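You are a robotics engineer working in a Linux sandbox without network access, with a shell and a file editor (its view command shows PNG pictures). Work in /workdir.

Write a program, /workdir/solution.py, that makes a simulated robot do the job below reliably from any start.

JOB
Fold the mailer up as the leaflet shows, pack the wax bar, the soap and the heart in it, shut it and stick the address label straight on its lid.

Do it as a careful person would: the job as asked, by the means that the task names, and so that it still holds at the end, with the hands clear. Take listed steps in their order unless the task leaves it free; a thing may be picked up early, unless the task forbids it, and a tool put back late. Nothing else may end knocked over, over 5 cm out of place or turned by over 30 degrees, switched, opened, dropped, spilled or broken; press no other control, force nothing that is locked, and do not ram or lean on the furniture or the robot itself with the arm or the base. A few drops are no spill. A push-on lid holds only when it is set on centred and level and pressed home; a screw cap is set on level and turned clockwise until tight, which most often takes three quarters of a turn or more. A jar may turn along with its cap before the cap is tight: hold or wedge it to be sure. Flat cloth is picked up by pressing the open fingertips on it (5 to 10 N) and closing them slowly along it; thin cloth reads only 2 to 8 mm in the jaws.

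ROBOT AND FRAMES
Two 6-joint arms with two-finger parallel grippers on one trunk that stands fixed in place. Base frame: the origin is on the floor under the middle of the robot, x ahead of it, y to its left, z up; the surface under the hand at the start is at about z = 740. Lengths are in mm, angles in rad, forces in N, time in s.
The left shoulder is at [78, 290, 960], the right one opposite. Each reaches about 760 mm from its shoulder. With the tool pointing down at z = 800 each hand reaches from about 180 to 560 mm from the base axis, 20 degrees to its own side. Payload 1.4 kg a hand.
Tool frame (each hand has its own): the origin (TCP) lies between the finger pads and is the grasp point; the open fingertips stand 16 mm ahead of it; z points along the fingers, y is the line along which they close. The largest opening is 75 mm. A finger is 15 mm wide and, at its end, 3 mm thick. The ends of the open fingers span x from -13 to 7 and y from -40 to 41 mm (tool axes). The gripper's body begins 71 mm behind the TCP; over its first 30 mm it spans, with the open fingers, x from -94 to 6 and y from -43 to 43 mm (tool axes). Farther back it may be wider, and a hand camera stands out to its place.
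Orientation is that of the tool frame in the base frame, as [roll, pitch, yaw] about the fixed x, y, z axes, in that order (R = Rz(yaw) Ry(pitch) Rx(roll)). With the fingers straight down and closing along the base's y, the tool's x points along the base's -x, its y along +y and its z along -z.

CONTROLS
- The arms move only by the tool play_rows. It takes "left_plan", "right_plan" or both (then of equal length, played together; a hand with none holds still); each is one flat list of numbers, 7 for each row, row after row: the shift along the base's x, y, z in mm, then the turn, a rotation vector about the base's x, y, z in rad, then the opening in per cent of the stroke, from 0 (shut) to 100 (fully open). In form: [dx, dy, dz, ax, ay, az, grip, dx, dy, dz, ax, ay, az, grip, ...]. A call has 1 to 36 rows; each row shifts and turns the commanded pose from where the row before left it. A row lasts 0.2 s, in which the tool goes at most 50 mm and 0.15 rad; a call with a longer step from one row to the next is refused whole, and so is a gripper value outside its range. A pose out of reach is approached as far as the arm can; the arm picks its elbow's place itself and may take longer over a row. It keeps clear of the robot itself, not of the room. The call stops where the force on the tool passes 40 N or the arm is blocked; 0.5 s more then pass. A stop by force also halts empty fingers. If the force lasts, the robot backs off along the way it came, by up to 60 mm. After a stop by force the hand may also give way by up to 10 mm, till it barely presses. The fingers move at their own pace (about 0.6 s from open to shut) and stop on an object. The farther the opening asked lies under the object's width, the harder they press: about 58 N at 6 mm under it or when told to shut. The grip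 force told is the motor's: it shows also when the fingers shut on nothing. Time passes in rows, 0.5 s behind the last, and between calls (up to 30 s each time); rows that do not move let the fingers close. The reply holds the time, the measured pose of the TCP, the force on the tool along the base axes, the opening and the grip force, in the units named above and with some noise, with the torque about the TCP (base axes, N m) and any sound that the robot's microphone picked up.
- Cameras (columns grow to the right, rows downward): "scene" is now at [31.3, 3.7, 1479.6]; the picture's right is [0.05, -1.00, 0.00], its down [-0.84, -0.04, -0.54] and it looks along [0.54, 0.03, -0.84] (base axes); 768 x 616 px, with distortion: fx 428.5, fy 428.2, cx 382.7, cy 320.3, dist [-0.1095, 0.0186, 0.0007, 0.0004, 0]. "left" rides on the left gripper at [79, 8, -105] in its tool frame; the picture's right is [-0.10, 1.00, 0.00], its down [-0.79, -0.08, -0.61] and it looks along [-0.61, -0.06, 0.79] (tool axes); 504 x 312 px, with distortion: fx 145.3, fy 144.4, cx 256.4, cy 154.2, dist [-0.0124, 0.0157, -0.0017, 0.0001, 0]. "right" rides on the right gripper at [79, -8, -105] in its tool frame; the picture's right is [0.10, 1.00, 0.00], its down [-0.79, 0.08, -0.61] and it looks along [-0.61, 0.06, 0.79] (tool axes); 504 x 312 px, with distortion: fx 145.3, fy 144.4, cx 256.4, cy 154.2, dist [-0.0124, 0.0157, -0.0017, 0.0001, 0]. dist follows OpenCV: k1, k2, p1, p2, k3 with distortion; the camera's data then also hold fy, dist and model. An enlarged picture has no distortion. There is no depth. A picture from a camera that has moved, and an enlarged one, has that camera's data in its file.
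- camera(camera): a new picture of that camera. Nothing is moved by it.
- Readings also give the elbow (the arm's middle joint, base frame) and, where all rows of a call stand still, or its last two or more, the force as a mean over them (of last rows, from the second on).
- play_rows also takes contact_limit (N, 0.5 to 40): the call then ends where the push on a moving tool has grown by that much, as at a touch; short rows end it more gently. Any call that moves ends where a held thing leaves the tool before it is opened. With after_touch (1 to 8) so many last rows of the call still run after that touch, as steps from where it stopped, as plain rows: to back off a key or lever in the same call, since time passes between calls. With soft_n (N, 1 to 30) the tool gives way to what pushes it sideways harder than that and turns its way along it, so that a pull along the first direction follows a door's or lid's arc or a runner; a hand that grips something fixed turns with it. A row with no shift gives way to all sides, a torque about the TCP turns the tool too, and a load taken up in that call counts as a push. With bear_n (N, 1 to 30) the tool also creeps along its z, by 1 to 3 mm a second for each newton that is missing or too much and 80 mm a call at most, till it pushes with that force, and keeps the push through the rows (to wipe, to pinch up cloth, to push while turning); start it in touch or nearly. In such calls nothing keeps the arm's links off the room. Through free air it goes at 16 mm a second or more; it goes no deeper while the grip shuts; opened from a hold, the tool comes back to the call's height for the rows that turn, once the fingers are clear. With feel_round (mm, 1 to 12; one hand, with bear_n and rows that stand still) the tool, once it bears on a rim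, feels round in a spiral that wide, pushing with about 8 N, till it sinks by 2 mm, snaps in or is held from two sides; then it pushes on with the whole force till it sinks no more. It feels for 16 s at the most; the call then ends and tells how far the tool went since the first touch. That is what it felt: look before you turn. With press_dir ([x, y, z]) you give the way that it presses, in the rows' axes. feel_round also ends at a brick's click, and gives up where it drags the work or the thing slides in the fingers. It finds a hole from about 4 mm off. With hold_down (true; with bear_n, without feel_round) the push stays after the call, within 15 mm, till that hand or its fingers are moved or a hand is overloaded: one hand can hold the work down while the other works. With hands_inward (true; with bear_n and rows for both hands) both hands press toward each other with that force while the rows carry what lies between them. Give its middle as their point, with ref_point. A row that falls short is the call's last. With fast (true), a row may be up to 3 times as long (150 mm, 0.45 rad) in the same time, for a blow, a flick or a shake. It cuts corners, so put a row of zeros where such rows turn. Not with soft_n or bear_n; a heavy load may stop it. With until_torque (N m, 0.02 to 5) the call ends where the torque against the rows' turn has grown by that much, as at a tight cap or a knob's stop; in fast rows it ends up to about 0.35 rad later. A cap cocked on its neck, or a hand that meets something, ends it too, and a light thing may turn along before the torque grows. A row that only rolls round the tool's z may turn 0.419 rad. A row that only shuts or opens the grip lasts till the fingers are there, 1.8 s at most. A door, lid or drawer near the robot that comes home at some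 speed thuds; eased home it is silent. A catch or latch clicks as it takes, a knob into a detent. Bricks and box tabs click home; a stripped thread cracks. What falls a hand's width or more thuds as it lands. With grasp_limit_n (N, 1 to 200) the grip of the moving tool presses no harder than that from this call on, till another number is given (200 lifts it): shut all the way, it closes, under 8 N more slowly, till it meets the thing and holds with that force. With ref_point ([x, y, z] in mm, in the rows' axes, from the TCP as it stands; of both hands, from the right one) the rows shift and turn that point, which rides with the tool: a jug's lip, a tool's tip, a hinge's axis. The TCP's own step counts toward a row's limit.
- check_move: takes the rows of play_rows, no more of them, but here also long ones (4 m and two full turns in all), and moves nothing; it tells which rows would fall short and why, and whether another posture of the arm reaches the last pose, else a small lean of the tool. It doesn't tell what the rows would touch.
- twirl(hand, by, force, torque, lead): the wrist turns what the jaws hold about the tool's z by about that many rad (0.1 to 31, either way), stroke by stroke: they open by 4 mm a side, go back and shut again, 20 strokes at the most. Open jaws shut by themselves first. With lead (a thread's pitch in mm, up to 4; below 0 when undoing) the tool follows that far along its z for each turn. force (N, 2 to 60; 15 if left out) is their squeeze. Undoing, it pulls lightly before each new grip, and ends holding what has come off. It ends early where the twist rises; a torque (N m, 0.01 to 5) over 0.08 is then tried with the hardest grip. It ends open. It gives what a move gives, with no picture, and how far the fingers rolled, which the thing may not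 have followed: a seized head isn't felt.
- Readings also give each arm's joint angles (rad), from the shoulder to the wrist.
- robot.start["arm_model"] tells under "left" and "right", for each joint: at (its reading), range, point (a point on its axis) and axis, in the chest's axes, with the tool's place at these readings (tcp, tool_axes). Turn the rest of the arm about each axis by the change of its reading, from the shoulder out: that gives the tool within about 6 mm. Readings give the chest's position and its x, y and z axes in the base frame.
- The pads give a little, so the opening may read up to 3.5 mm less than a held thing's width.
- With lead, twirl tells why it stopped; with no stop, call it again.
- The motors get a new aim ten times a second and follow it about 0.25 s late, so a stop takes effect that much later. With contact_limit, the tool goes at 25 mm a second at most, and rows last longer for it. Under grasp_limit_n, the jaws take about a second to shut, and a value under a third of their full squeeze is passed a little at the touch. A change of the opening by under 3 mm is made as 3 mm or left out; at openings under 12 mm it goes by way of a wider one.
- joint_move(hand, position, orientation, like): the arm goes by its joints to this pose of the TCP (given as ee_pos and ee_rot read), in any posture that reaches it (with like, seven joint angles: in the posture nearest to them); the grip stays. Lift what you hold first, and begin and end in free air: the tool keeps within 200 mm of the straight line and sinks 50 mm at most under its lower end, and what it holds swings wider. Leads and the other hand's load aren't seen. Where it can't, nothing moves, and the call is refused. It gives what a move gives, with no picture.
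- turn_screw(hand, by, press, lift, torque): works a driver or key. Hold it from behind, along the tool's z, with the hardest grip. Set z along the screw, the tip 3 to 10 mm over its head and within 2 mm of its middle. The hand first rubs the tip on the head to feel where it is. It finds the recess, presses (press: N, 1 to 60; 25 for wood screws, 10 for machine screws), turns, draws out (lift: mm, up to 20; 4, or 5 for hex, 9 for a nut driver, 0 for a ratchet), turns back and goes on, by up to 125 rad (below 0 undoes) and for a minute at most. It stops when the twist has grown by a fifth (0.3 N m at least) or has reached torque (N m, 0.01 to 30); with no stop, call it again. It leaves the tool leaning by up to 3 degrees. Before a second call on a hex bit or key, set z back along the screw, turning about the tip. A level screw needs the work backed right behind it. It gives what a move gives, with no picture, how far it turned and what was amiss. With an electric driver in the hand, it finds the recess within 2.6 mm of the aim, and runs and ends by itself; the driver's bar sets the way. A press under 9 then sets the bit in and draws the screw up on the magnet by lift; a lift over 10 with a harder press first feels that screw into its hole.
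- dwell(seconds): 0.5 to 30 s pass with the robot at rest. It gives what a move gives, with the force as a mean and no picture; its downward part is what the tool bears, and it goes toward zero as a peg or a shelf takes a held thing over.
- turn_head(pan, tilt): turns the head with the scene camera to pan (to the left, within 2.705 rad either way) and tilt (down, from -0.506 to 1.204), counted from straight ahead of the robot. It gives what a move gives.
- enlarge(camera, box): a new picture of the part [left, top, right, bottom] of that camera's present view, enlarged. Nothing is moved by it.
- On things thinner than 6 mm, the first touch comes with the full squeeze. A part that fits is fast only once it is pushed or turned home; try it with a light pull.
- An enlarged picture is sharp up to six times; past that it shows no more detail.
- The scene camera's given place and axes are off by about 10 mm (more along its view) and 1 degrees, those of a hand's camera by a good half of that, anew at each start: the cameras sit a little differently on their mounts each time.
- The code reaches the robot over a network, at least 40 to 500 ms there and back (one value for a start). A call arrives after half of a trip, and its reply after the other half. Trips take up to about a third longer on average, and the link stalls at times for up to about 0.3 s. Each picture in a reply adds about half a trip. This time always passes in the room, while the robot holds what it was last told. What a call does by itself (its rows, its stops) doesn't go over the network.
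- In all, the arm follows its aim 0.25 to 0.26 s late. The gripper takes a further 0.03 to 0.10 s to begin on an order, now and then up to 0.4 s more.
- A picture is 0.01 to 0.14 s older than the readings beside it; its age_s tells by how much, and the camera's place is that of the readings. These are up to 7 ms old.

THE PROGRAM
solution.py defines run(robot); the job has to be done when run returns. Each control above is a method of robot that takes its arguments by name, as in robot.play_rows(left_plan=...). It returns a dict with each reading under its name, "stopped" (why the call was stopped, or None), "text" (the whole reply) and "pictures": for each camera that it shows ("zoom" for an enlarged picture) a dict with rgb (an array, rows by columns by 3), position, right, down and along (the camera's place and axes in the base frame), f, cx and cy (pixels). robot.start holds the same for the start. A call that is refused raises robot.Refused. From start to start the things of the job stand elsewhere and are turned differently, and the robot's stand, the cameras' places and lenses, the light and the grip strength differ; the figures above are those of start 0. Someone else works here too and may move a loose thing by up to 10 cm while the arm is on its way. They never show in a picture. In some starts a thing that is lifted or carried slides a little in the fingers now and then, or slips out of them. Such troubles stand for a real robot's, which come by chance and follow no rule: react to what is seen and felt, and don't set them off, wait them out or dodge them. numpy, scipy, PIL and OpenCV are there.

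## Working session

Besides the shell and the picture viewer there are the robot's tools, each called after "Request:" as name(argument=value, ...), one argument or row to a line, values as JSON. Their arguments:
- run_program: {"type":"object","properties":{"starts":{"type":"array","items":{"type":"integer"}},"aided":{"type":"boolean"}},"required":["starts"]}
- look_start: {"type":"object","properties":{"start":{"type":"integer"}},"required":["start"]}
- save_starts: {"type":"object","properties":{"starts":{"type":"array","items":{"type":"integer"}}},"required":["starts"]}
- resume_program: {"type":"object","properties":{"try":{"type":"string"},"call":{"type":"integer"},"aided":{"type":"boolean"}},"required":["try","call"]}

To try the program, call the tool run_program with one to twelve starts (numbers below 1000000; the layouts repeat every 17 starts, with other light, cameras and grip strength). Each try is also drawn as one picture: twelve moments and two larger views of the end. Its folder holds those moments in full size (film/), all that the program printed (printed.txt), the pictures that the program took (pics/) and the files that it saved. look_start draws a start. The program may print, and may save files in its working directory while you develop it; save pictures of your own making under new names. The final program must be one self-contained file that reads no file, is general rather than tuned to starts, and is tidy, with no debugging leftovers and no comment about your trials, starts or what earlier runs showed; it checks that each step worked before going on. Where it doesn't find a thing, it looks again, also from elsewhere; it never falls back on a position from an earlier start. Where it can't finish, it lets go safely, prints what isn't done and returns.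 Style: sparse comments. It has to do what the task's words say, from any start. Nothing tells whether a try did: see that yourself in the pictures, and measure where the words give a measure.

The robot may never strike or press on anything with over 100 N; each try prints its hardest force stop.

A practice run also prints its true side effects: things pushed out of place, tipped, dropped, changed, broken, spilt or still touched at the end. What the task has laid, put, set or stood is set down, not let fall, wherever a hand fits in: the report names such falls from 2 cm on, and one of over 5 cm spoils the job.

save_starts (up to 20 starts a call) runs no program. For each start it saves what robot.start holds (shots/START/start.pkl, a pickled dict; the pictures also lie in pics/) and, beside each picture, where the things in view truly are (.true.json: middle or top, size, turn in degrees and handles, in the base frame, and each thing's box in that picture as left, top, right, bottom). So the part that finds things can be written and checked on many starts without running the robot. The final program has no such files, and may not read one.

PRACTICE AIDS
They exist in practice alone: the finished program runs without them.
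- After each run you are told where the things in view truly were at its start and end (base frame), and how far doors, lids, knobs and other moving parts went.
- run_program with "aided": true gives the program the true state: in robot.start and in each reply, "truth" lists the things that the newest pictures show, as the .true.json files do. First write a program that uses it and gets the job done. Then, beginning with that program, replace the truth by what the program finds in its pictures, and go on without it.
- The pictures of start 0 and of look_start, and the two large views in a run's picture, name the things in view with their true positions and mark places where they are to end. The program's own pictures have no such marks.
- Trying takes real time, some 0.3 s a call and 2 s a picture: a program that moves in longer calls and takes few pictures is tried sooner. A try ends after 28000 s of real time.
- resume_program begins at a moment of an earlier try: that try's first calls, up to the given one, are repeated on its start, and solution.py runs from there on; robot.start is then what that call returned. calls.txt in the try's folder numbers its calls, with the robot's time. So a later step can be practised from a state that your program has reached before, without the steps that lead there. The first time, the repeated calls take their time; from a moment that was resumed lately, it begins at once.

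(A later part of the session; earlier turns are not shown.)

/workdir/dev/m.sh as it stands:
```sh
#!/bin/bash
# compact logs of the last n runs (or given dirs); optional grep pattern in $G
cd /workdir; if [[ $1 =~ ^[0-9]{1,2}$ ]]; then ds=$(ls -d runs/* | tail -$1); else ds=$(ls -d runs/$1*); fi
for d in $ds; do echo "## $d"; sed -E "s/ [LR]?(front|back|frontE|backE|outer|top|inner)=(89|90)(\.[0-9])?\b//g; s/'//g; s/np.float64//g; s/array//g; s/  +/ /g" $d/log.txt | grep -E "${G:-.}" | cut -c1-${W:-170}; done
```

Request:
run_program(
  starts=[66,101,113,114,115,116,117,118,119,120,121,122],
  aided=true,
)

```text
start 66: the program ran to its end; ended at 1189 s after 551 calls; force stops 0; side effects: none; picture: runs/094_start66/film.png
truly, at the start (base frame, mm): mailer middle [478.0, -89.0, 741.0], turned -35.0 degrees; wax bar middle [375.0, 274.0, 748.0], turned 34.0 degrees; mailer inside top [481.0, -86.0, 743.0], turned -35.0 degrees; soap middle [558.0, 378.0, 748.0], turned 45.0 degrees; heart middle [648.0, 253.0, 748.0], turned 164.0 degrees; address label middle [412.0, -371.0, 815.0], turned -126.0 degrees; mailer left front ear middle [328.0, -92.0, 741.0], turned to -0.0 degrees (shut 90.0, open 0.0); mailer front wall middle [426.0, -163.0, 741.0], turned to 0.0 degrees (shut 90.0, open 0.0); mailer left outer wall middle [372.0, -14.0, 741.0], turned to 0.0 degrees (shut 90.0, open 0.0); mailer left inner wall middle [316.0, 26.0, 741.0], turned to 0.0 degrees (shut 90.0, open 0.0); mailer left back ear middle [431.0, 54.0, 741.0], turned to 0.0 degrees (shut 90.0, open 0.0); mailer left lid wing middle [492.0, 122.0, 741.0], turned to 0.0 degrees (shut 90.0, open 0.0); mailer left wall top middle [344.0, 6.0, 741.0], turned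 to -0.0 degrees (shut 90.0, open 0.0); mailer right front ear middle [526.0, -232.0, 741.0], turned to -0.0 degrees (shut 90.0, open 0.0); mailer back wall middle [531.0, -15.0, 741.0], turned to -0.0 degrees (shut 90.0, open 0.0); label feeder middle [446.0, -394.0, 777.0], turned -126.0 degrees
truly, at the end (base frame, mm): mailer middle [418.0, 50.0, 741.0], turned -60.0 degrees; mailer inside top [421.0, 52.0, 743.0], turned -60.0 degrees; heart middle [433.0, 56.0, 751.0], turned 120.0 degrees; address label middle [432.0, 36.0, 804.0], turned -60.0 degrees; label feeder middle [446.0, -394.0, 777.0], turned -126.0 degrees; mailer left wall top middle [370.0, 132.0, 805.0], turned to 90.3 degrees (shut 90.0, open 0.0); mailer left outer wall middle [368.0, 135.0, 773.0], turned to 89.6 degrees (shut 90.0, open 0.0); mailer left back ear middle [398.0, 149.0, 771.0], turned to 89.5 degrees (shut 90.0, open 0.0); mailer left inner wall middle [372.0, 129.0, 773.0], turned to 89.1 degrees (shut 90.0, open 0.0); mailer left lid wing middle [374.0, 126.0, 779.0], turned to 89.1 degrees (shut 90.0, open 0.0); mailer left front ear middle [341.0, 116.0, 772.0], turned to 89.5 degrees (shut 90.0, open 0.0)
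truly, parts that move: mailer left front ear turns from 90 (shut) to 0 (open) degrees: -0 at the start, -2.1 to 164.7 on the way, 89.5 at the end; mailer front wall turns from 90 (shut) to 0 (open) degrees: 0 at the start, 0 to 135.4 on the way, 89.3 at the end; mailer left outer wall turns from 90 (shut) to 0 (open) degrees: 0 at the start, 0 to 90.5 on the way, 89.6 at the end; mailer left inner wall turns from 90 (shut) to 0 (open) degrees: 0 at the start, 0 to 109.2 on the way, 89.1 at the end; mailer left back ear turns from 90 (shut) to 0 (open) degrees: 0 at the start, -44.5 to 157.2 on the way, 89.5 at the end; mailer left lid wing turns from 90 (shut) to 0 (open) degrees: 0 at the start, -0.1 to 151.4 on the way, 89.1 at the end; mailer left wall top turns from 90 (shut) to 0 (open) degrees: -0 at the start, -0 to 98.7 on the way, 90.3 at the end; mailer right front ear turns from 90 (shut) to 0 (open) degrees: -0 at the start, -2.1 to 161.3 on the way, 89.5 at the end

start 101: the program ran to its end; ended at 1435 s after 575 calls; force stops 0; side effects: none; picture: runs/094_start101/film.png
truly, at the start (base frame, mm): mailer middle [440.0, -240.0, 741.0], turned 32.0 degrees; wax bar middle [362.0, 147.0, 748.0], turned -152.0 degrees; mailer inside top [438.0, -236.0, 743.0], turned 32.0 degrees; soap middle [234.0, 158.0, 748.0], turned 97.0 degrees; heart middle [501.0, 98.0, 748.0], turned -107.0 degrees; address label middle [459.0, -469.0, 815.0], turned -84.0 degrees; mailer left back ear middle [290.0, -227.0, 741.0], turned to 0.0 degrees (shut 90.0, open 0.0); mailer left outer wall middle [330.0, -308.0, 741.0], turned to -0.0 degrees (shut 90.0, open 0.0); mailer back wall middle [393.0, -163.0, 741.0], turned to -0.0 degrees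 (shut 90.0, open 0.0); mailer left wall top middle [300.0, -326.0, 741.0], turned to 0.0 degrees (shut 90.0, open 0.0); mailer left lid wing middle [252.0, -144.0, 741.0], turned to 0.0 degrees (shut 90.0, open 0.0); mailer left inner wall middle [271.0, -344.0, 741.0], turned to 0.0 degrees (shut 90.0, open 0.0); mailer lid middle [346.0, -87.0, 741.0], turned to -0.0 degrees (shut 90.0, open 0.0); mailer left front ear middle [384.0, -379.0, 741.0], turned to -0.0 degrees (shut 90.0, open 0.0); mailer front wall middle [488.0, -317.0, 741.0], turned to 0.0 degrees (shut 90.0, open 0.0); mailer tuck flap middle [301.0, -14.0, 741.0], turned to -0.0 degrees (shut 90.0, open 0.0)
truly, at the end (base frame, mm): mailer middle [430.0, 31.0, 741.0], turned -62.0 degrees; wax bar middle [404.0, 80.0, 751.0], turned -153.0 degrees; mailer inside top [434.0, 33.0, 743.0], turned -62.0 degrees; heart middle [425.0, 32.0, 751.0], turned -64.0 degrees; address label middle [445.0, 19.0, 804.0], turned -62.0 degrees; label feeder middle [500.0, -464.0, 777.0], turned -84.0 degrees; mailer left wall top middle [386.0, 116.0, 804.0], turned to 92.2 degrees (shut 90.0, open 0.0); mailer left outer wall middle [384.0, 118.0, 773.0], turned to 89.6 degrees (shut 90.0, open 0.0); mailer left back ear middle [414.0, 130.0, 771.0], turned to 89.5 degrees (shut 90.0, open 0.0); mailer left inner wall middle [388.0, 112.0, 773.0], turned to 87.2 degrees (shut 90.0, open 0.0); mailer left lid wing middle [390.0, 109.0, 779.0], turned to 89.0 degrees (shut 90.0, open 0.0); mailer left front ear middle [357.0, 100.0, 772.0], turned to 89.5 degrees (shut 90.0, open 0.0)
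truly, parts that move: mailer left back ear turns from 90 (shut) to 0 (open) degrees: 0 at the start, -36.3 to 157.2 on the way, 89.5 at the end; mailer left outer wall turns from 90 (shut) to 0 (open) degrees: -0 at the start, -0 to 90.6 on the way, 89.6 at the end; mailer back wall turns from 90 (shut) to 0 (open) degrees: -0 at the start, -0 to 149.1 on the way, 91.1 at the end; mailer left wall top turns from 90 (shut) to 0 (open) degrees: 0 at the start, 0 to 98.7 on the way, 92.2 at the end; mailer left lid wing turns from 90 (shut) to 0 (open) degrees: 0 at the start, -0.3 to 151.1 on the way, 89 at the end; mailer left inner wall turns from 90 (shut) to 0 (open) degrees: 0 at the start, 0 to 103.6 on the way, 87.2 at the end; mailer lid turns from 90 (shut) to 0 (open) degrees: -0 at the start, -3.6 to 91.2 on the way, 91.2 at the end; mailer left front ear turns from 90 (shut) to 0 (open) degrees: -0 at the start, -3.5 to 165.9 on the way, 89.5 at the end

start 113: the program ran to its end; ended at 1280 s after 582 calls; force stops 0; side effects: none; picture: runs/094_start113/film.png
truly, at the start (base frame, mm): mailer middle [442.0, -164.0, 741.0], turned -46.0 degrees; wax bar middle [390.0, 103.0, 748.0], turned -86.0 degrees; mailer inside top [445.0, -162.0, 743.0], turned -46.0 degrees; soap middle [401.0, 226.0, 748.0], turned -3.0 degrees; heart middle [596.0, 194.0, 748.0], turned 133.0 degrees; address label middle [353.0, -448.0, 815.0], turned -78.0 degrees; mailer front wall middle [377.0, -227.0, 741.0], turned to 0.0 degrees (shut 90.0, open 0.0); mailer left front ear middle [294.0, -138.0, 741.0], turned to -0.0 degrees (shut 90.0, open 0.0); mailer left inner wall middle [304.0, -20.0, 741.0], turned to 0.0 degrees (shut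 90.0, open 0.0); mailer left wall top middle [328.0, -45.0, 741.0], turned to 0.0 degrees (shut 90.0, open 0.0); mailer left back ear middle [423.0, -15.0, 741.0], turned to 0.0 degrees (shut 90.0, open 0.0); mailer left outer wall middle [352.0, -70.0, 741.0], turned to -0.0 degrees (shut 90.0, open 0.0); mailer right front ear middle [461.0, -314.0, 741.0], turned to -0.0 degrees (shut 90.0, open 0.0); mailer left lid wing middle [496.0, 40.0, 741.0], turned to 0.0 degrees (shut 90.0, open 0.0); label feeder middle [393.0, -439.0, 777.0], turned -78.0 degrees; mailer right outer wall middle [532.0, -258.0, 741.0], turned to -0.0 degrees (shut 90.0, open 0.0)
truly, at the end (base frame, mm): mailer middle [424.0, 46.0, 741.0], turned -62.0 degrees; mailer inside top [427.0, 48.0, 743.0], turned -62.0 degrees; heart middle [435.0, 50.0, 751.0], turned 111.0 degrees; address label middle [435.0, 30.0, 804.0], turned -62.0 degrees; label feeder middle [393.0, -439.0, 777.0], turned -78.0 degrees; mailer left wall top middle [379.0, 130.0, 804.0], turned to 90.6 degrees (shut 90.0, open 0.0); mailer left outer wall middle [377.0, 133.0, 773.0], turned to 89.6 degrees (shut 90.0, open 0.0); mailer left back ear middle [407.0, 145.0, 771.0], turned to 89.5 degrees (shut 90.0, open 0.0); mailer left inner wall middle [381.0, 126.0, 773.0], turned to 88.7 degrees (shut 90.0, open 0.0); mailer left lid wing middle [383.0, 123.0, 779.0], turned to 89.1 degrees (shut 90.0, open 0.0); mailer left front ear middle [350.0, 114.0, 772.0], turned to 89.5 degrees (shut 90.0, open 0.0)
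truly, parts that move: mailer front wall turns from 90 (shut) to 0 (open) degrees: 0 at the start, 0 to 136.7 on the way, 89.3 at the end; mailer left front ear turns from 90 (shut) to 0 (open) degrees: -0 at the start, -4.2 to 169.9 on the way, 89.5 at the end; mailer left inner wall turns from 90 (shut) to 0 (open) degrees: 0 at the start, 0 to 110.1 on the way, 88.7 at the end; mailer left wall top turns from 90 (shut) to 0 (open) degrees: 0 at the start, 0 to 93 on the way, 90.6 at the end; mailer left back ear turns from 90 (shut) to 0 (open) degrees: 0 at the start, -45.1 to 157.1 on the way, 89.5 at the end; mailer left outer wall turns from 90 (shut) to 0 (open) degrees: -0 at the start, -0 to 90.7 on the way, 89.6 at the end; mailer right front ear turns from 90 (shut) to 0 (open) degrees: -0 at the start, -4.2 to 161.7 on the way, 89.5 at the end; mailer left lid wing turns from 90 (shut) to 0 (open) degrees: 0 at the start, 0 to 153 on the way, 89.1 at the end

start 114: the program ran to its end; ended at 1177 s after 545 calls; force stops 0; side effects: none; picture: runs/094_start114/film.png
truly, at the start (base frame, mm): mailer middle [423.0, 71.0, 741.0], turned -116.0 degrees; wax bar middle [403.0, 400.0, 748.0], turned 97.0 degrees; mailer inside top [426.0, 70.0, 743.0], turned -116.0 degrees; soap middle [519.0, 449.0, 748.0], turned 68.0 degrees; heart middle [590.0, 315.0, 748.0], turned -78.0 degrees; address label middle [386.0, -350.0, 815.0], turned -126.0 degrees; label feeder middle [420.0, -374.0, 777.0], turned -126.0 degrees; mailer right inner wall middle [337.0, -108.0, 741.0], turned to 0.0 degrees (shut 90.0, open 0.0); mailer right wall top middle [351.0, -77.0, 741.0], turned to 0.0 degrees (shut 90.0, open 0.0); mailer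 right back ear middle [451.0, -76.0, 741.0], turned to 0.0 degrees (shut 90.0, open 0.0); mailer right outer wall middle [367.0, -46.0, 741.0], turned to -0.0 degrees (shut 90.0, open 0.0); mailer right lid wing middle [537.0, -106.0, 741.0], turned to 0.0 degrees (shut 90.0, open 0.0); mailer right front ear middle [290.0, 1.0, 741.0], turned to -0.0 degrees (shut 90.0, open 0.0)
truly, at the end (base frame, mm): mailer middle [415.0, 58.0, 741.0], turned -58.0 degrees; mailer inside top [419.0, 60.0, 743.0], turned -58.0 degrees; soap middle [448.0, 15.0, 751.0], turned 37.0 degrees; heart middle [408.0, 53.0, 751.0], turned -60.0 degrees; address label middle [429.0, 43.0, 804.0], turned -58.0 degrees; label feeder middle [420.0, -374.0, 777.0], turned -126.0 degrees; mailer left wall top middle [365.0, 139.0, 804.0], turned to 90.8 degrees (shut 90.0, open 0.0); mailer left outer wall middle [363.0, 142.0, 773.0], turned to 89.6 degrees (shut 90.0, open 0.0); mailer left back ear middle [392.0, 156.0, 771.0], turned to 89.5 degrees (shut 90.0, open 0.0); mailer left inner wall middle [367.0, 136.0, 773.0], turned to 88.5 degrees (shut 90.0, open 0.0); mailer left lid wing middle [369.0, 133.0, 779.0], turned to 89.1 degrees (shut 90.0, open 0.0); mailer left front ear middle [337.0, 121.0, 772.0], turned to 89.5 degrees (shut 90.0, open 0.0)
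truly, parts that move: mailer right inner wall turns from 90 (shut) to 0 (open) degrees: 0 at the start, 0 to 110 on the way, 88.6 at the end; mailer right wall top turns from 90 (shut) to 0 (open) degrees: 0 at the start, 0 to 99.3 on the way, 90.8 at the end; mailer right back ear turns from 90 (shut) to 0 (open) degrees: 0 at the start, -51.8 to 157.4 on the way, 89.5 at the end; mailer right outer wall turns from 90 (shut) to 0 (open) degrees: -0 at the start, -0 to 90.4 on the way, 89.6 at the end; mailer right lid wing turns from 90 (shut) to 0 (open) degrees: 0 at the start, 0 to 148.3 on the way, 89.1 at the end; mailer right front ear turns from 90 (shut) to 0 (open) degrees: -0 at the start, -0 to 164.3 on the way, 89.5 at the end; mailer left front ear turns from 90 (shut) to 0 (open) degrees: -0 at the start, -0 to 166.8 on the way, 89.5 at the end; mailer left inner wall turns from 90 (shut) to 0 (open) degrees: 0 at the start, 0 to 108.2 on the way, 88.5 at the end

start 115: the program ran to its end; ended at 1273 s after 575 calls; force stops 0; side effects: none; picture: runs/094_start115/film.png
truly, at the start (base frame, mm): mailer middle [370.0, -96.0, 741.0], turned -71.0 degrees; wax bar middle [414.0, 265.0, 748.0], turned -58.0 degrees; mailer inside top [374.0, -95.0, 743.0], turned -71.0 degrees; soap middle [477.0, 155.0, 748.0], turned 21.0 degrees; heart middle [550.0, 289.0, 748.0], turned 126.0 degrees; address label middle [563.0, -370.0, 815.0], turned -72.0 degrees; mailer front wall middle [285.0, -125.0, 741.0], turned to 0.0 degrees (shut 90.0, open 0.0); mailer right front ear middle [325.0, -239.0, 741.0], turned to -0.0 degrees (shut 90.0, open 0.0); mailer right outer wall middle [412.0, -219.0, 741.0], turned to -0.0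 degrees (shut 90.0, open 0.0); mailer left front ear middle [247.0, -10.0, 741.0], turned to -0.0 degrees (shut 90.0, open 0.0); mailer right wall top middle [423.0, -252.0, 741.0], turned to 0.0 degrees (shut 90.0, open 0.0); mailer left outer wall middle [329.0, 27.0, 741.0], turned to -0.0 degrees (shut 90.0, open 0.0); mailer back wall middle [456.0, -67.0, 741.0], turned to -0.0 degrees (shut 90.0, open 0.0); mailer right inner wall middle [434.0, -284.0, 741.0], turned to 0.0 degrees (shut 90.0, open 0.0); mailer right back ear middle [494.0, -182.0, 741.0], turned to 0.0 degrees (shut 90.0, open 0.0); mailer left wall top middle [317.0, 60.0, 741.0], turned to 0.0 degrees (shut 90.0, open 0.0)
truly, at the end (base frame, mm): mailer middle [414.0, 45.0, 741.0], turned -60.0 degrees; wax bar middle [394.0, 90.0, 751.0], turned 30.0 degrees; mailer inside top [418.0, 47.0, 743.0], turned -60.0 degrees; soap middle [446.0, 1.0, 751.0], turned 34.0 degrees; heart middle [422.0, 51.0, 751.0], turned 113.0 degrees; address label middle [428.0, 32.0, 804.0], turned -61.0 degrees; mailer left wall top middle [367.0, 128.0, 804.0], turned to 91.9 degrees (shut 90.0, open 0.0); mailer left outer wall middle [365.0, 131.0, 773.0], turned to 89.6 degrees (shut 90.0, open 0.0); mailer left back ear middle [395.0, 144.0, 771.0], turned to 89.5 degrees (shut 90.0, open 0.0); mailer left inner wall middle [369.0, 125.0, 773.0], turned to 87.5 degrees (shut 90.0, open 0.0); mailer left lid wing middle [371.0, 122.0, 779.0], turned to 89.0 degrees (shut 90.0, open 0.0); mailer left front ear middle [338.0, 111.0, 772.0], turned to 89.5 degrees (shut 90.0, open 0.0); label feeder middle [602.0, -358.0, 777.0], turned -72.0 degrees
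truly, parts that move: mailer front wall turns from 90 (shut) to 0 (open) degrees: 0 at the start, 0 to 134.3 on the way, 89.2 at the end; mailer right front ear turns from 90 (shut) to 0 (open) degrees: -0 at the start, -0.4 to 161.8 on the way, 89.5 at the end; mailer right outer wall turns from 90 (shut) to 0 (open) degrees: -0 at the start, -0 to 90.4 on the way, 89.6 at the end; mailer left front ear turns from 90 (shut) to 0 (open) degrees: -0 at the start, -0.4 to 166.8 on the way, 89.5 at the end; mailer right wall top turns from 90 (shut) to 0 (open) degrees: 0 at the start, 0 to 99.3 on the way, 90.4 at the end; mailer left outer wall turns from 90 (shut) to 0 (open) degrees: -0 at the start, -0 to 90.6 on the way, 89.6 at the end; mailer back wall turns from 90 (shut) to 0 (open) degrees: -0 at the start, -0 to 150.5 on the way, 91.2 at the end; mailer right inner wall turns from 90 (shut) to 0 (open) degrees: 0 at the start, 0 to 109.5 on the way, 89 at the end

start 116: the program ran to its end; ended at 1287 s after 566 calls; force stops 0; side effects: none; picture: runs/094_start116/film.png
truly, at the start (base frame, mm): mailer middle [510.0, -172.0, 741.0], turned 26.0 degrees; wax bar middle [442.0, 260.0, 748.0], turned -36.0 degrees; mailer inside top [508.0, -168.0, 743.0], turned 26.0 degrees; soap middle [588.0, 295.0, 748.0], turned -150.0 degrees; heart middle [567.0, 209.0, 748.0], turned -13.0 degrees; address label middle [600.0, -397.0, 815.0], turned -56.0 degrees; mailer left outer wall middle [394.0, -229.0, 741.0], turned to -0.0 degrees (shut 90.0, open 0.0); mailer left wall top middle [362.0, -245.0, 741.0], turned to 0.0 degrees (shut 90.0, open 0.0); mailer left inner wall middle [331.0, -260.0, 741.0], turned to 0.0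 degrees (shut 90.0, open 0.0); mailer left back ear middle [362.0, -145.0, 741.0], turned to 0.0 degrees (shut 90.0, open 0.0); mailer left front ear middle [441.0, -306.0, 741.0], turned to -0.0 degrees (shut 90.0, open 0.0); mailer left lid wing middle [332.0, -59.0, 741.0], turned to 0.0 degrees (shut 90.0, open 0.0); mailer back wall middle [470.0, -91.0, 741.0], turned to -0.0 degrees (shut 90.0, open 0.0); mailer front wall middle [550.0, -253.0, 741.0], turned to 0.0 degrees (shut 90.0, open 0.0); mailer lid middle [431.0, -11.0, 741.0], turned to -0.0 degrees (shut 90.0, open 0.0); mailer right back ear middle [580.0, -39.0, 741.0], turned to 0.0 degrees (shut 90.0, open 0.0)
truly, at the end (base frame, mm): mailer middle [423.0, 42.0, 741.0], turned -61.0 degrees; wax bar middle [406.0, 90.0, 751.0], turned 27.0 degrees; mailer inside top [427.0, 43.0, 743.0], turned -61.0 degrees; soap middle [452.0, -4.0, 751.0], turned -149.0 degrees; heart middle [418.0, 41.0, 751.0], turned -58.0 degrees; address label middle [437.0, 25.0, 804.0], turned -61.0 degrees; mailer left wall top middle [378.0, 125.0, 804.0], turned to 91.0 degrees (shut 90.0, open 0.0); mailer left outer wall middle [376.0, 128.0, 773.0], turned to 89.6 degrees (shut 90.0, open 0.0); mailer left back ear middle [406.0, 140.0, 771.0], turned to 89.5 degrees (shut 90.0, open 0.0); mailer left inner wall middle [380.0, 122.0, 773.0], turned to 88.4 degrees (shut 90.0, open 0.0); mailer left lid wing middle [382.0, 119.0, 779.0], turned to 89.1 degrees (shut 90.0, open 0.0); mailer left front ear middle [349.0, 109.0, 772.0], turned to 89.5 degrees (shut 90.0, open 0.0)
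truly, parts that move: mailer left outer wall turns from 90 (shut) to 0 (open) degrees: -0 at the start, -0 to 90.7 on the way, 89.6 at the end; mailer left wall top turns from 90 (shut) to 0 (open) degrees: 0 at the start, 0 to 98.7 on the way, 91 at the end; mailer left inner wall turns from 90 (shut) to 0 (open) degrees: 0 at the start, 0 to 108.4 on the way, 88.4 at the end; mailer left back ear turns from 90 (shut) to 0 (open) degrees: 0 at the start, -40.7 to 158.3 on the way, 89.5 at the end; mailer left front ear turns from 90 (shut) to 0 (open) degrees: -0 at the start, -0 to 170.3 on the way, 89.5 at the end; mailer left lid wing turns from 90 (shut) to 0 (open) degrees: 0 at the start, 0 to 150.2 on the way, 89.1 at the end; mailer back wall turns from 90 (shut) to 0 (open) degrees: -0 at the start, -0 to 150.2 on the way, 91.1 at the end; mailer front wall turns from 90 (shut) to 0 (open) degrees: 0 at the start, 0 to 131.1 on the way, 89.3 at the end

start 117: the program ran to its end; ended at 1153 s after 546 calls; force stops 0; side effects: none; picture: runs/094_start117/film.png
truly, at the start (base frame, mm): mailer middle [478.0, -89.0, 741.0], turned -35.0 degrees; wax bar middle [375.0, 274.0, 748.0], turned 34.0 degrees; mailer inside top [481.0, -86.0, 743.0], turned -35.0 degrees; soap middle [558.0, 378.0, 748.0], turned 45.0 degrees; heart middle [648.0, 253.0, 748.0], turned 164.0 degrees; address label middle [412.0, -371.0, 815.0], turned -126.0 degrees; mailer left front ear middle [328.0, -92.0, 741.0], turned to -0.0 degrees (shut 90.0, open 0.0); mailer front wall middle [426.0, -163.0, 741.0], turned to 0.0 degrees (shut 90.0, open 0.0); mailer left outer wall middle [372.0, -14.0, 741.0], turned to 0.0 degrees (shut 90.0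, open 0.0); mailer left wall top middle [344.0, 6.0, 741.0], turned to -0.0 degrees (shut 90.0, open 0.0); mailer left inner wall middle [316.0, 26.0, 741.0], turned to 0.0 degrees (shut 90.0, open 0.0); mailer left back ear middle [431.0, 54.0, 741.0], turned to 0.0 degrees (shut 90.0, open 0.0); mailer right front ear middle [526.0, -232.0, 741.0], turned to -0.0 degrees (shut 90.0, open 0.0); mailer back wall middle [531.0, -15.0, 741.0], turned to -0.0 degrees (shut 90.0, open 0.0); mailer left lid wing middle [492.0, 122.0, 741.0], turned to 0.0 degrees (shut 90.0, open 0.0); mailer right outer wall middle [584.0, -164.0, 741.0], turned to 0.0 degrees (shut 90.0, open 0.0)
truly, at the end (base frame, mm): mailer middle [413.0, 49.0, 741.0], turned -59.0 degrees; heart middle [424.0, 54.0, 751.0], turned 118.0 degrees; address label middle [424.0, 32.0, 804.0], turned -60.0 degrees; label feeder middle [446.0, -394.0, 777.0], turned -126.0 degrees; mailer left wall top middle [365.0, 131.0, 805.0], turned to 89.5 degrees (shut 90.0, open 0.0); mailer left outer wall middle [363.0, 134.0, 773.0], turned to 89.6 degrees (shut 90.0, open 0.0); mailer left back ear middle [393.0, 147.0, 771.0], turned to 89.5 degrees (shut 90.0, open 0.0); mailer left inner wall middle [367.0, 128.0, 774.0], turned to 89.8 degrees (shut 90.0, open 0.0); mailer left lid wing middle [369.0, 125.0, 779.0], turned to 89.1 degrees (shut 90.0, open 0.0); mailer left front ear middle [336.0, 114.0, 772.0], turned to 89.5 degrees (shut 90.0, open 0.0)
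truly, parts that move: mailer left front ear turns from 90 (shut) to 0 (open) degrees: -0 at the start, -0 to 165.8 on the way, 89.5 at the end; mailer front wall turns from 90 (shut) to 0 (open) degrees: 0 at the start, 0 to 130 on the way, 89.3 at the end; mailer left outer wall turns from 90 (shut) to 0 (open) degrees: 0 at the start, 0 to 90.6 on the way, 89.6 at the end; mailer left wall top turns from 90 (shut) to 0 (open) degrees: -0 at the start, -0 to 98.9 on the way, 89.5 at the end; mailer left inner wall turns from 90 (shut) to 0 (open) degrees: 0 at the start, 0 to 109.4 on the way, 89.8 at the end; mailer left back ear turns from 90 (shut) to 0 (open) degrees: 0 at the start, -43.7 to 157 on the way, 89.5 at the end; mailer right front ear turns from 90 (shut) to 0 (open) degrees: -0 at the start, -0 to 164 on the way, 89.5 at the end; mailer back wall turns from 90 (shut) to 0 (open) degrees: -0 at the start, -0 to 150.9 on the way, 91.1 at the end

start 118: the program ran to its end; ended at 1381 s after 571 calls; force stops 0; side effects: none; picture: runs/094_start118/film.png
truly, at the start (base frame, mm): mailer middle [440.0, -240.0, 741.0], turned 32.0 degrees; wax bar middle [362.0, 147.0, 748.0], turned -152.0 degrees; mailer inside top [438.0, -236.0, 743.0], turned 32.0 degrees; soap middle [234.0, 158.0, 748.0], turned 97.0 degrees; heart middle [501.0, 98.0, 748.0], turned -107.0 degrees; address label middle [459.0, -469.0, 815.0], turned -84.0 degrees; mailer left back ear middle [290.0, -227.0, 741.0], turned to 0.0 degrees (shut 90.0, open 0.0); mailer tuck flap middle [301.0, -14.0, 741.0], turned to -0.0 degrees (shut 90.0, open 0.0); mailer back wall middle [393.0, -163.0, 741.0], turned to -0.0 degrees (shut 90.0, open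 0.0); mailer left outer wall middle [330.0, -308.0, 741.0], turned to -0.0 degrees (shut 90.0, open 0.0); mailer left lid wing middle [252.0, -144.0, 741.0], turned to 0.0 degrees (shut 90.0, open 0.0); mailer left wall top middle [300.0, -326.0, 741.0], turned to 0.0 degrees (shut 90.0, open 0.0); mailer lid middle [346.0, -87.0, 741.0], turned to -0.0 degrees (shut 90.0, open 0.0); mailer left inner wall middle [271.0, -344.0, 741.0], turned to 0.0 degrees (shut 90.0, open 0.0); mailer left front ear middle [384.0, -379.0, 741.0], turned to -0.0 degrees (shut 90.0, open 0.0); mailer right lid wing middle [440.0, -29.0, 741.0], turned to 0.0 degrees (shut 90.0, open 0.0)
truly, at the end (base frame, mm): mailer middle [431.0, 31.0, 741.0], turned -62.0 degrees; wax bar middle [411.0, 83.0, 751.0], turned -156.0 degrees; mailer inside top [435.0, 33.0, 743.0], turned -62.0 degrees; heart middle [425.0, 30.0, 751.0], turned -63.0 degrees; address label middle [445.0, 13.0, 804.0], turned -62.0 degrees; label feeder middle [500.0, -464.0, 777.0], turned -84.0 degrees; mailer left wall top middle [387.0, 115.0, 804.0], turned to 91.4 degrees (shut 90.0, open 0.0); mailer left outer wall middle [385.0, 118.0, 773.0], turned to 89.6 degrees (shut 90.0, open 0.0); mailer left back ear middle [415.0, 130.0, 771.0], turned to 89.5 degrees (shut 90.0, open 0.0); mailer left inner wall middle [388.0, 112.0, 773.0], turned to 87.9 degrees (shut 90.0, open 0.0); mailer left lid wing middle [391.0, 108.0, 779.0], turned to 89.3 degrees (shut 90.0, open 0.0); mailer left front ear middle [357.0, 99.0, 772.0], turned to 89.5 degrees (shut 90.0, open 0.0)
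truly, parts that move: mailer left back ear turns from 90 (shut) to 0 (open) degrees: 0 at the start, -35.7 to 158.6 on the way, 89.5 at the end; mailer tuck flap turns from 90 (shut) to 0 (open) degrees: -0 at the start, -2.1 to 120 on the way, 88.5 at the end; mailer back wall turns from 90 (shut) to 0 (open) degrees: -0 at the start, -0 to 148.9 on the way, 91.2 at the end; mailer left outer wall turns from 90 (shut) to 0 (open) degrees: -0 at the start, -0 to 90.7 on the way, 89.6 at the end; mailer left lid wing turns from 90 (shut) to 0 (open) degrees: 0 at the start, -0.1 to 153.2 on the way, 89.3 at the end; mailer left wall top turns from 90 (shut) to 0 (open) degrees: 0 at the start, 0 to 98.5 on the way, 91.4 at the end; mailer lid turns from 90 (shut) to 0 (open) degrees: -0 at the start, -3.6 to 91.2 on the way, 91.1 at the end; mailer left inner wall turns from 90 (shut) to 0 (open) degrees: 0 at the start, 0 to 105.2 on the way, 87.9 at the end

start 119: the program ran to its end; ended at 1197 s after 557 calls; force stops 0; side effects: none; picture: runs/094_start119/film.png
truly, at the start (base frame, mm): mailer middle [479.0, -118.0, 741.0], turned -10.0 degrees; wax bar middle [322.0, 362.0, 748.0], turned 64.0 degrees; mailer inside top [480.0, -114.0, 743.0], turned -10.0 degrees; soap middle [368.0, 249.0, 748.0], turned 149.0 degrees; heart middle [612.0, 395.0, 748.0], turned 148.0 degrees; address label middle [460.0, -385.0, 815.0], turned -90.0 degrees; label feeder middle [501.0, -385.0, 777.0], turned -90.0 degrees; mailer left front ear middle [344.0, -184.0, 741.0], turned to -0.0 degrees (shut 90.0, open 0.0); mailer front wall middle [463.0, -207.0, 741.0], turned to 0.0 degrees (shut 90.0, open 0.0); mailer right front ear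 middle [582.0, -227.0, 741.0], turned to -0.0 degrees (shut 90.0, open 0.0)
truly, at the end (base frame, mm): mailer middle [416.0, 57.0, 741.0], turned -58.0 degrees; mailer inside top [419.0, 59.0, 743.0], turned -58.0 degrees; heart middle [427.0, 60.0, 751.0], turned 120.0 degrees; address label middle [428.0, 40.0, 804.0], turned -58.0 degrees; label feeder middle [501.0, -385.0, 777.0], turned -90.0 degrees; mailer left wall top middle [365.0, 138.0, 804.0], turned to 90.8 degrees (shut 90.0, open 0.0); mailer left outer wall middle [364.0, 140.0, 773.0], turned to 89.6 degrees (shut 90.0, open 0.0); mailer left back ear middle [393.0, 154.0, 771.0], turned to 89.5 degrees (shut 90.0, open 0.0); mailer left inner wall middle [367.0, 134.0, 773.0], turned to 88.5 degrees (shut 90.0, open 0.0); mailer left lid wing middle [370.0, 131.0, 779.0], turned to 89.3 degrees (shut 90.0, open 0.0); mailer left front ear middle [337.0, 120.0, 772.0], turned to 89.5 degrees (shut 90.0, open 0.0)
truly, parts that move: mailer left front ear turns from 90 (shut) to 0 (open) degrees: -0 at the start, -4.3 to 162.8 on the way, 89.5 at the end; mailer front wall turns from 90 (shut) to 0 (open) degrees: 0 at the start, 0 to 136.8 on the way, 89.3 at the end; mailer right front ear turns from 90 (shut) to 0 (open) degrees: -0 at the start, -4.3 to 162.8 on the way, 89.5 at the end; mailer left wall top turns from 90 (shut) to 0 (open) degrees: 0 at the start, 0 to 96.6 on the way, 90.8 at the end; mailer left inner wall turns from 90 (shut) to 0 (open) degrees: 0 at the start, 0 to 110.3 on the way, 88.5 at the end; mailer left outer wall turns from 90 (shut) to 0 (open) degrees: -0 at the start, -0 to 90.6 on the way, 89.6 at the end; mailer back wall turns from 90 (shut) to 0 (open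) degrees: -0 at the start, -0 to 151.8 on the way, 91.1 at the end; mailer left back ear turns from 90 (shut) to 0 (open) degrees: 0 at the start, -46.8 to 158.7 on the way, 89.5 at the end

start 120: the program ran to its end; ended at 1242 s after 586 calls; force stops 0; side effects: none; picture: runs/094_start120/film.png
truly, at the start (base frame, mm): mailer middle [442.0, -37.0, 741.0], turned 147.0 degrees; wax bar middle [554.0, 331.0, 748.0], turned -63.0 degrees; mailer inside top [440.0, -41.0, 743.0], turned 147.0 degrees; soap middle [393.0, 353.0, 748.0], turned 103.0 degrees; heart middle [680.0, 166.0, 748.0], turned -176.0 degrees; address label middle [445.0, -344.0, 815.0], turned -123.0 degrees; mailer right front ear middle [390.0, 104.0, 741.0], turned to -0.0 degrees (shut 90.0, open 0.0); mailer right inner wall middle [276.0, 72.0, 741.0], turned to -0.0 degrees (shut 90.0, open 0.0); mailer right wall top middle [304.0, 53.0, 741.0], turned to -0.0 degrees (shut 90.0, open 0.0); label feeder middle [479.0, -367.0, 777.0], turned -123.0 degrees; mailer tuck flap middle [297.0, -259.0, 741.0], turned to -0.0 degrees (shut 90.0, open 0.0); mailer right outer wall middle [334.0, 34.0, 741.0], turned to -0.0 degrees (shut 90.0, open 0.0); mailer front wall middle [492.0, 38.0, 741.0], turned to 0.0 degrees (shut 90.0, open 0.0); mailer left lid wing middle [436.0, -249.0, 741.0], turned to 0.0 degrees (shut 90.0, open 0.0); mailer lid middle [344.0, -187.0, 741.0], turned to -0.0 degrees (shut 90.0, open 0.0); mailer right back ear middle [292.0, -45.0, 741.0], turned to 0.0 degrees (shut 90.0, open 0.0)
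truly, at the end (base frame, mm): mailer middle [421.0, 44.0, 741.0], turned -60.0 degrees; wax bar middle [394.0, 91.0, 751.0], turned 26.0 degrees; mailer inside top [425.0, 46.0, 743.0], turned -60.0 degrees; heart middle [414.0, 40.0, 751.0], turned -61.0 degrees; address label middle [435.0, 27.0, 804.0], turned -60.0 degrees; label feeder middle [479.0, -367.0, 777.0], turned -123.0 degrees; mailer left wall top middle [374.0, 127.0, 804.0], turned to 91.5 degrees (shut 90.0, open 0.0); mailer left outer wall middle [373.0, 130.0, 773.0], turned to 89.6 degrees (shut 90.0, open 0.0); mailer left back ear middle [402.0, 142.0, 771.0], turned to 89.5 degrees (shut 90.0, open 0.0); mailer left inner wall middle [376.0, 123.0, 773.0], turned to 87.9 degrees (shut 90.0, open 0.0); mailer left lid wing middle [379.0, 120.0, 779.0], turned to 89.1 degrees (shut 90.0, open 0.0); mailer left front ear middle [345.0, 110.0, 772.0], turned to 89.5 degrees (shut 90.0, open 0.0)
truly, parts that move: mailer right front ear turns from 90 (shut) to 0 (open) degrees: -0 at the start, -0 to 162.4 on the way, 89.5 at the end; mailer right inner wall turns from 90 (shut) to 0 (open) degrees: -0 at the start, -0 to 104.8 on the way, 88.1 at the end; mailer right wall top turns from 90 (shut) to 0 (open) degrees: -0 at the start, -0 to 99.5 on the way, 91.3 at the end; mailer tuck flap turns from 90 (shut) to 0 (open) degrees: -0 at the start, -1 to 115.2 on the way, 88.4 at the end; mailer right outer wall turns from 90 (shut) to 0 (open) degrees: -0 at the start, -0 to 90.4 on the way, 89.6 at the end; mailer front wall turns from 90 (shut) to 0 (open) degrees: 0 at the start, 0 to 129.7 on the way, 89.3 at the end; mailer left lid wing turns from 90 (shut) to 0 (open) degrees: 0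 at the start, 0 to 153 on the way, 89.1 at the end; mailer lid turns from 90 (shut) to 0 (open) degrees: -0 at the start, -4.1 to 91.2 on the way, 91.2 at the end

start 121: the program ran to its end; ended at 1229 s after 577 calls; force stops 0; side effects: none; picture: runs/094_start121/film.png
truly, at the start (base frame, mm): mailer middle [341.0, -151.0, 741.0], turned -111.0 degrees; wax bar middle [430.0, 287.0, 748.0], turned 74.0 degrees; mailer inside top [344.0, -153.0, 743.0], turned -111.0 degrees; soap middle [629.0, 174.0, 748.0], turned 175.0 degrees; heart middle [536.0, 133.0, 748.0], turned -67.0 degrees; address label middle [305.0, -453.0, 815.0], turned -78.0 degrees; mailer front wall middle [256.0, -119.0, 741.0], turned to 0.0 degrees (shut 90.0, open 0.0); mailer right front ear middle [214.0, -232.0, 741.0], turned to -0.0 degrees (shut 90.0, open 0.0); mailer right outer wall middle [294.0, -273.0, 741.0], turned to -0.0 degrees (shut 90.0, open 0.0); mailer right wall top middle [281.0, -305.0, 741.0], turned to 0.0 degrees (shut 90.0, open 0.0); mailer back wall middle [425.0, -184.0, 741.0], turned to -0.0 degrees (shut 90.0, open 0.0); mailer right back ear middle [380.0, -296.0, 741.0], turned to 0.0 degrees (shut 90.0, open 0.0); mailer right inner wall middle [269.0, -337.0, 741.0], turned to 0.0 degrees (shut 90.0, open 0.0); mailer left front ear middle [301.0, -6.0, 741.0], turned to -0.0 degrees (shut 90.0, open 0.0); mailer left outer wall middle [387.0, -30.0, 741.0], turned to -0.0 degrees (shut 90.0, open 0.0); mailer left wall top middle [400.0, 3.0, 741.0], turned to 0.0 degrees (shut 90.0, open 0.0)
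truly, at the end (base frame, mm): mailer middle [402.0, 40.0, 741.0], turned -60.0 degrees; wax bar middle [382.0, 83.0, 751.0], turned 27.0 degrees; mailer inside top [405.0, 42.0, 743.0], turned -60.0 degrees; soap middle [434.0, -6.0, 751.0], turned -144.0 degrees; heart middle [398.0, 38.0, 751.0], turned -59.0 degrees; address label middle [414.0, 21.0, 804.0], turned -59.0 degrees; label feeder middle [345.0, -445.0, 777.0], turned -78.0 degrees; mailer left wall top middle [355.0, 123.0, 805.0], turned to 90.1 degrees (shut 90.0, open 0.0); mailer left outer wall middle [353.0, 125.0, 773.0], turned to 89.6 degrees (shut 90.0, open 0.0); mailer left back ear middle [382.0, 138.0, 771.0], turned to 89.5 degrees (shut 90.0, open 0.0); mailer left inner wall middle [356.0, 119.0, 773.0], turned to 89.2 degrees (shut 90.0, open 0.0); mailer left lid wing middle [359.0, 116.0, 779.0], turned to 89.1 degrees (shut 90.0, open 0.0); mailer left front ear middle [326.0, 106.0, 772.0], turned to 89.5 degrees (shut 90.0, open 0.0)
truly, parts that move: mailer front wall turns from 90 (shut) to 0 (open) degrees: 0 at the start, 0 to 137.5 on the way, 89.2 at the end; mailer right front ear turns from 90 (shut) to 0 (open) degrees: -0 at the start, -5.6 to 161.2 on the way, 89.5 at the end; mailer right outer wall turns from 90 (shut) to 0 (open) degrees: -0 at the start, -0 to 90.4 on the way, 89.6 at the end; mailer right wall top turns from 90 (shut) to 0 (open) degrees: 0 at the start, 0 to 99.6 on the way, 92.1 at the end; mailer back wall turns from 90 (shut) to 0 (open) degrees: -0 at the start, -0 to 152 on the way, 91.2 at the end; mailer right back ear turns from 90 (shut) to 0 (open) degrees: 0 at the start, -47.7 to 159 on the way, 89.5 at the end; mailer right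 inner wall turns from 90 (shut) to 0 (open) degrees: 0 at the start, 0 to 108.2 on the way, 87.2 at the end; mailer left front ear turns from 90 (shut) to 0 (open) degrees: -0 at the start, -5.6 to 168.5 on the way, 89.5 at the end

start 122: the program ran to its end; ended at 1292 s after 559 calls; force stops 0; side effects: none; picture: runs/094_start122/film.png
truly, at the start (base frame, mm): mailer middle [431.0, -85.0, 741.0], turned -134.0 degrees; wax bar middle [366.0, 154.0, 748.0], turned -45.0 degrees; mailer inside top [434.0, -88.0, 743.0], turned -134.0 degrees; soap middle [351.0, 308.0, 748.0], turned 121.0 degrees; heart middle [606.0, 190.0, 748.0], turned 165.0 degrees; address label middle [513.0, -461.0, 815.0], turned -53.0 degrees; mailer right front ear middle [283.0, -109.0, 741.0], turned to -0.0 degrees (shut 90.0, open 0.0); mailer right outer wall middle [340.0, -178.0, 741.0], turned to -0.0 degrees (shut 90.0, open 0.0); mailer right wall top middle [316.0, -202.0, 741.0], turned to 0.0 degrees (shut 90.0, open 0.0); mailer right inner wall middle [292.0, -227.0, 741.0], turned to 0.0 degrees (shut 90.0, open 0.0); mailer front wall middle [367.0, -22.0, 741.0], turned to 0.0 degrees (shut 90.0, open 0.0); mailer right back ear middle [410.0, -234.0, 741.0], turned to 0.0 degrees (shut 90.0, open 0.0); mailer left front ear middle [452.0, 64.0, 741.0], turned to -0.0 degrees (shut 90.0, open 0.0); mailer back wall middle [496.0, -148.0, 741.0], turned to -0.0 degrees (shut 90.0, open 0.0); mailer left outer wall middle [522.0, 8.0, 741.0], turned to -0.0 degrees (shut 90.0, open 0.0); mailer right lid wing middle [482.0, -290.0, 741.0], turned to 0.0 degrees (shut 90.0, open 0.0)
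truly, at the end (base frame, mm): mailer middle [417.0, 43.0, 741.0], turned -60.0 degrees; mailer inside top [421.0, 45.0, 743.0], turned -60.0 degrees; heart middle [412.0, 43.0, 751.0], turned -60.0 degrees; address label middle [426.0, 23.0, 804.0], turned -60.0 degrees; label feeder middle [546.0, -436.0, 777.0], turned -53.0 degrees; mailer left wall top middle [370.0, 125.0, 804.0], turned to 90.7 degrees (shut 90.0, open 0.0); mailer left outer wall middle [368.0, 128.0, 773.0], turned to 89.6 degrees (shut 90.0, open 0.0); mailer left back ear middle [398.0, 141.0, 771.0], turned to 89.5 degrees (shut 90.0, open 0.0); mailer left inner wall middle [372.0, 122.0, 773.0], turned to 88.7 degrees (shut 90.0, open 0.0); mailer left lid wing middle [374.0, 119.0, 779.0], turned to 89.1 degrees (shut 90.0, open 0.0); mailer left front ear middle [341.0, 109.0, 772.0], turned to 89.5 degrees (shut 90.0, open 0.0)
truly, parts that move: mailer right front ear turns from 90 (shut) to 0 (open) degrees: -0 at the start, -0 to 163.3 on the way, 89.5 at the end; mailer right outer wall turns from 90 (shut) to 0 (open) degrees: -0 at the start, -0 to 90.4 on the way, 89.6 at the end; mailer right wall top turns from 90 (shut) to 0 (open) degrees: 0 at the start, 0 to 99.3 on the way, 90.3 at the end; mailer right inner wall turns from 90 (shut) to 0 (open) degrees: 0 at the start, 0 to 109.3 on the way, 89.1 at the end; mailer front wall turns from 90 (shut) to 0 (open) degrees: 0 at the start, 0 to 126 on the way, 89.2 at the end; mailer right back ear turns from 90 (shut) to 0 (open) degrees: 0 at the start, -49.3 to 154.2 on the way, 89.5 at the end; mailer left front ear turns from 90 (shut) to 0 (open) degrees: -0 at the start, -0 to 165.3 on the way, 89.5 at the end;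 mailer back wall turns from 90 (shut) to 0 (open) degrees: -0 at the start, -0 to 152.4 on the way, 91.1 at the end
```

```bash
cd /workdir && cp -r src /tmp/src_094 && G='RETRY|FAILED|STOP.*(limit|blocked)|CATCH|LOWROOM [0-9]{3}|^lid [0-9]|on lid|pick failed|^packed.*heart' W=130 dev/m.sh 094; echo; cat runs/094*/log.txt | grep '^early' | awk '{print int($2/3+10)*3-30}' | sort -n | uniq -c | tr '\n' ';'; ls runs/094_start66/film | tail -4 | tr '\n' ' '
```

```text
## runs/094_start101
packed {wax bar: (515, -55, 42), soap: (499, 58, 32), heart: (344, -1, 16)}
packed {wax bar: (508, -55, 42), soap: (484, 48, 30), heart: (344, -2, 16)}
lid 86.16
on lid 0.79 [18.2 6.7 64. ] -0.6
## runs/094_start113
packed {wax bar: (587, -52, 48), soap: (550, 57, 40), heart: (358, 3, 29)}
packed {wax bar: (584, -52, 48), soap: (525, 47, 40), heart: (366, 0, 30)}
lid 86.16
on lid 0.79 [19.1 1.3 64. ] -0.56
## runs/094_start114
packed {wax bar: (609, -47, 54), soap: (548, 52, 39), heart: (347, 2, 13)}
lid 86.16
on lid 0.79 [19.4 2.2 64. ] -0.47
## runs/094_start115
packed {wax bar: (579, -50, 48), soap: (559, 53, 38), heart: (349, -1, 25)}
lid 86.16
on lid 0.79 [18.9 3.9 64. ] -0.9
## runs/094_start116
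packed {wax bar: (601, -51, 50), soap: (545, 54, 36), heart: (335, -2, 16)}
lid 86.16
on lid 0.79 [21. 3.3 64. ] -0.37
## runs/094_start117
packed {wax bar: (524, -50, 46), soap: (552, 54, 40), heart: (360, 0, 29)}
lid 87.73
on lid 0.79 [20.4 -0.4 64. ] -0.66
## runs/094_start118
packed {wax bar: (582, -55, 50), soap: (542, 55, 36), heart: (342, -2, 16)}
lid 86.16
on lid 0.79 [22.4 2.8 64. ] -0.6
## runs/094_start119
packed {wax bar: (561, -53, 46), soap: (561, 60, 42), heart: (356, 5, 27)}
packed {wax bar: (566, -53, 46), soap: (541, 52, 42), heart: (355, 3, 28)}
lid 86.16
on lid 0.79 [20.9 0.3 64. ] -0.31
## runs/094_start120
packed {wax bar: (515, -55, 42), soap: (500, 60, 30), heart: (334, 1, 12)}
packed {wax bar: (511, -55, 42), soap: (480, 52, 32), heart: (341, 1, 12)}
lid 86.16
on lid 0.79 [21.7 2.7 64. ] -0.59
## runs/094_start121
packed {wax bar: (556, -49, 46), soap: (546, 56, 38), heart: (352, 0, 16)}
lid 86.16
on lid 0.79 [22.3 -0.7 64. ] 0.47
## runs/094_start122
packed {wax bar: (601, -53, 54), soap: (546, 53, 46), heart: (345, -2, 17)}
lid 87.73
on lid 0.79 [22.7 -3.7 64. ] -0.54
## runs/094_start66
packed {wax bar: (569, -53, 48), soap: (551, 52, 38), heart: (360, 2, 34)}
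lid 86.16
on lid 0.79 [18.9 3.7 64. ] -0.4

      3 -6;     38 -3;     27 0;      1 3;08_678s.png 09_843s.png 10_985s.png 11_1189s.png 
```

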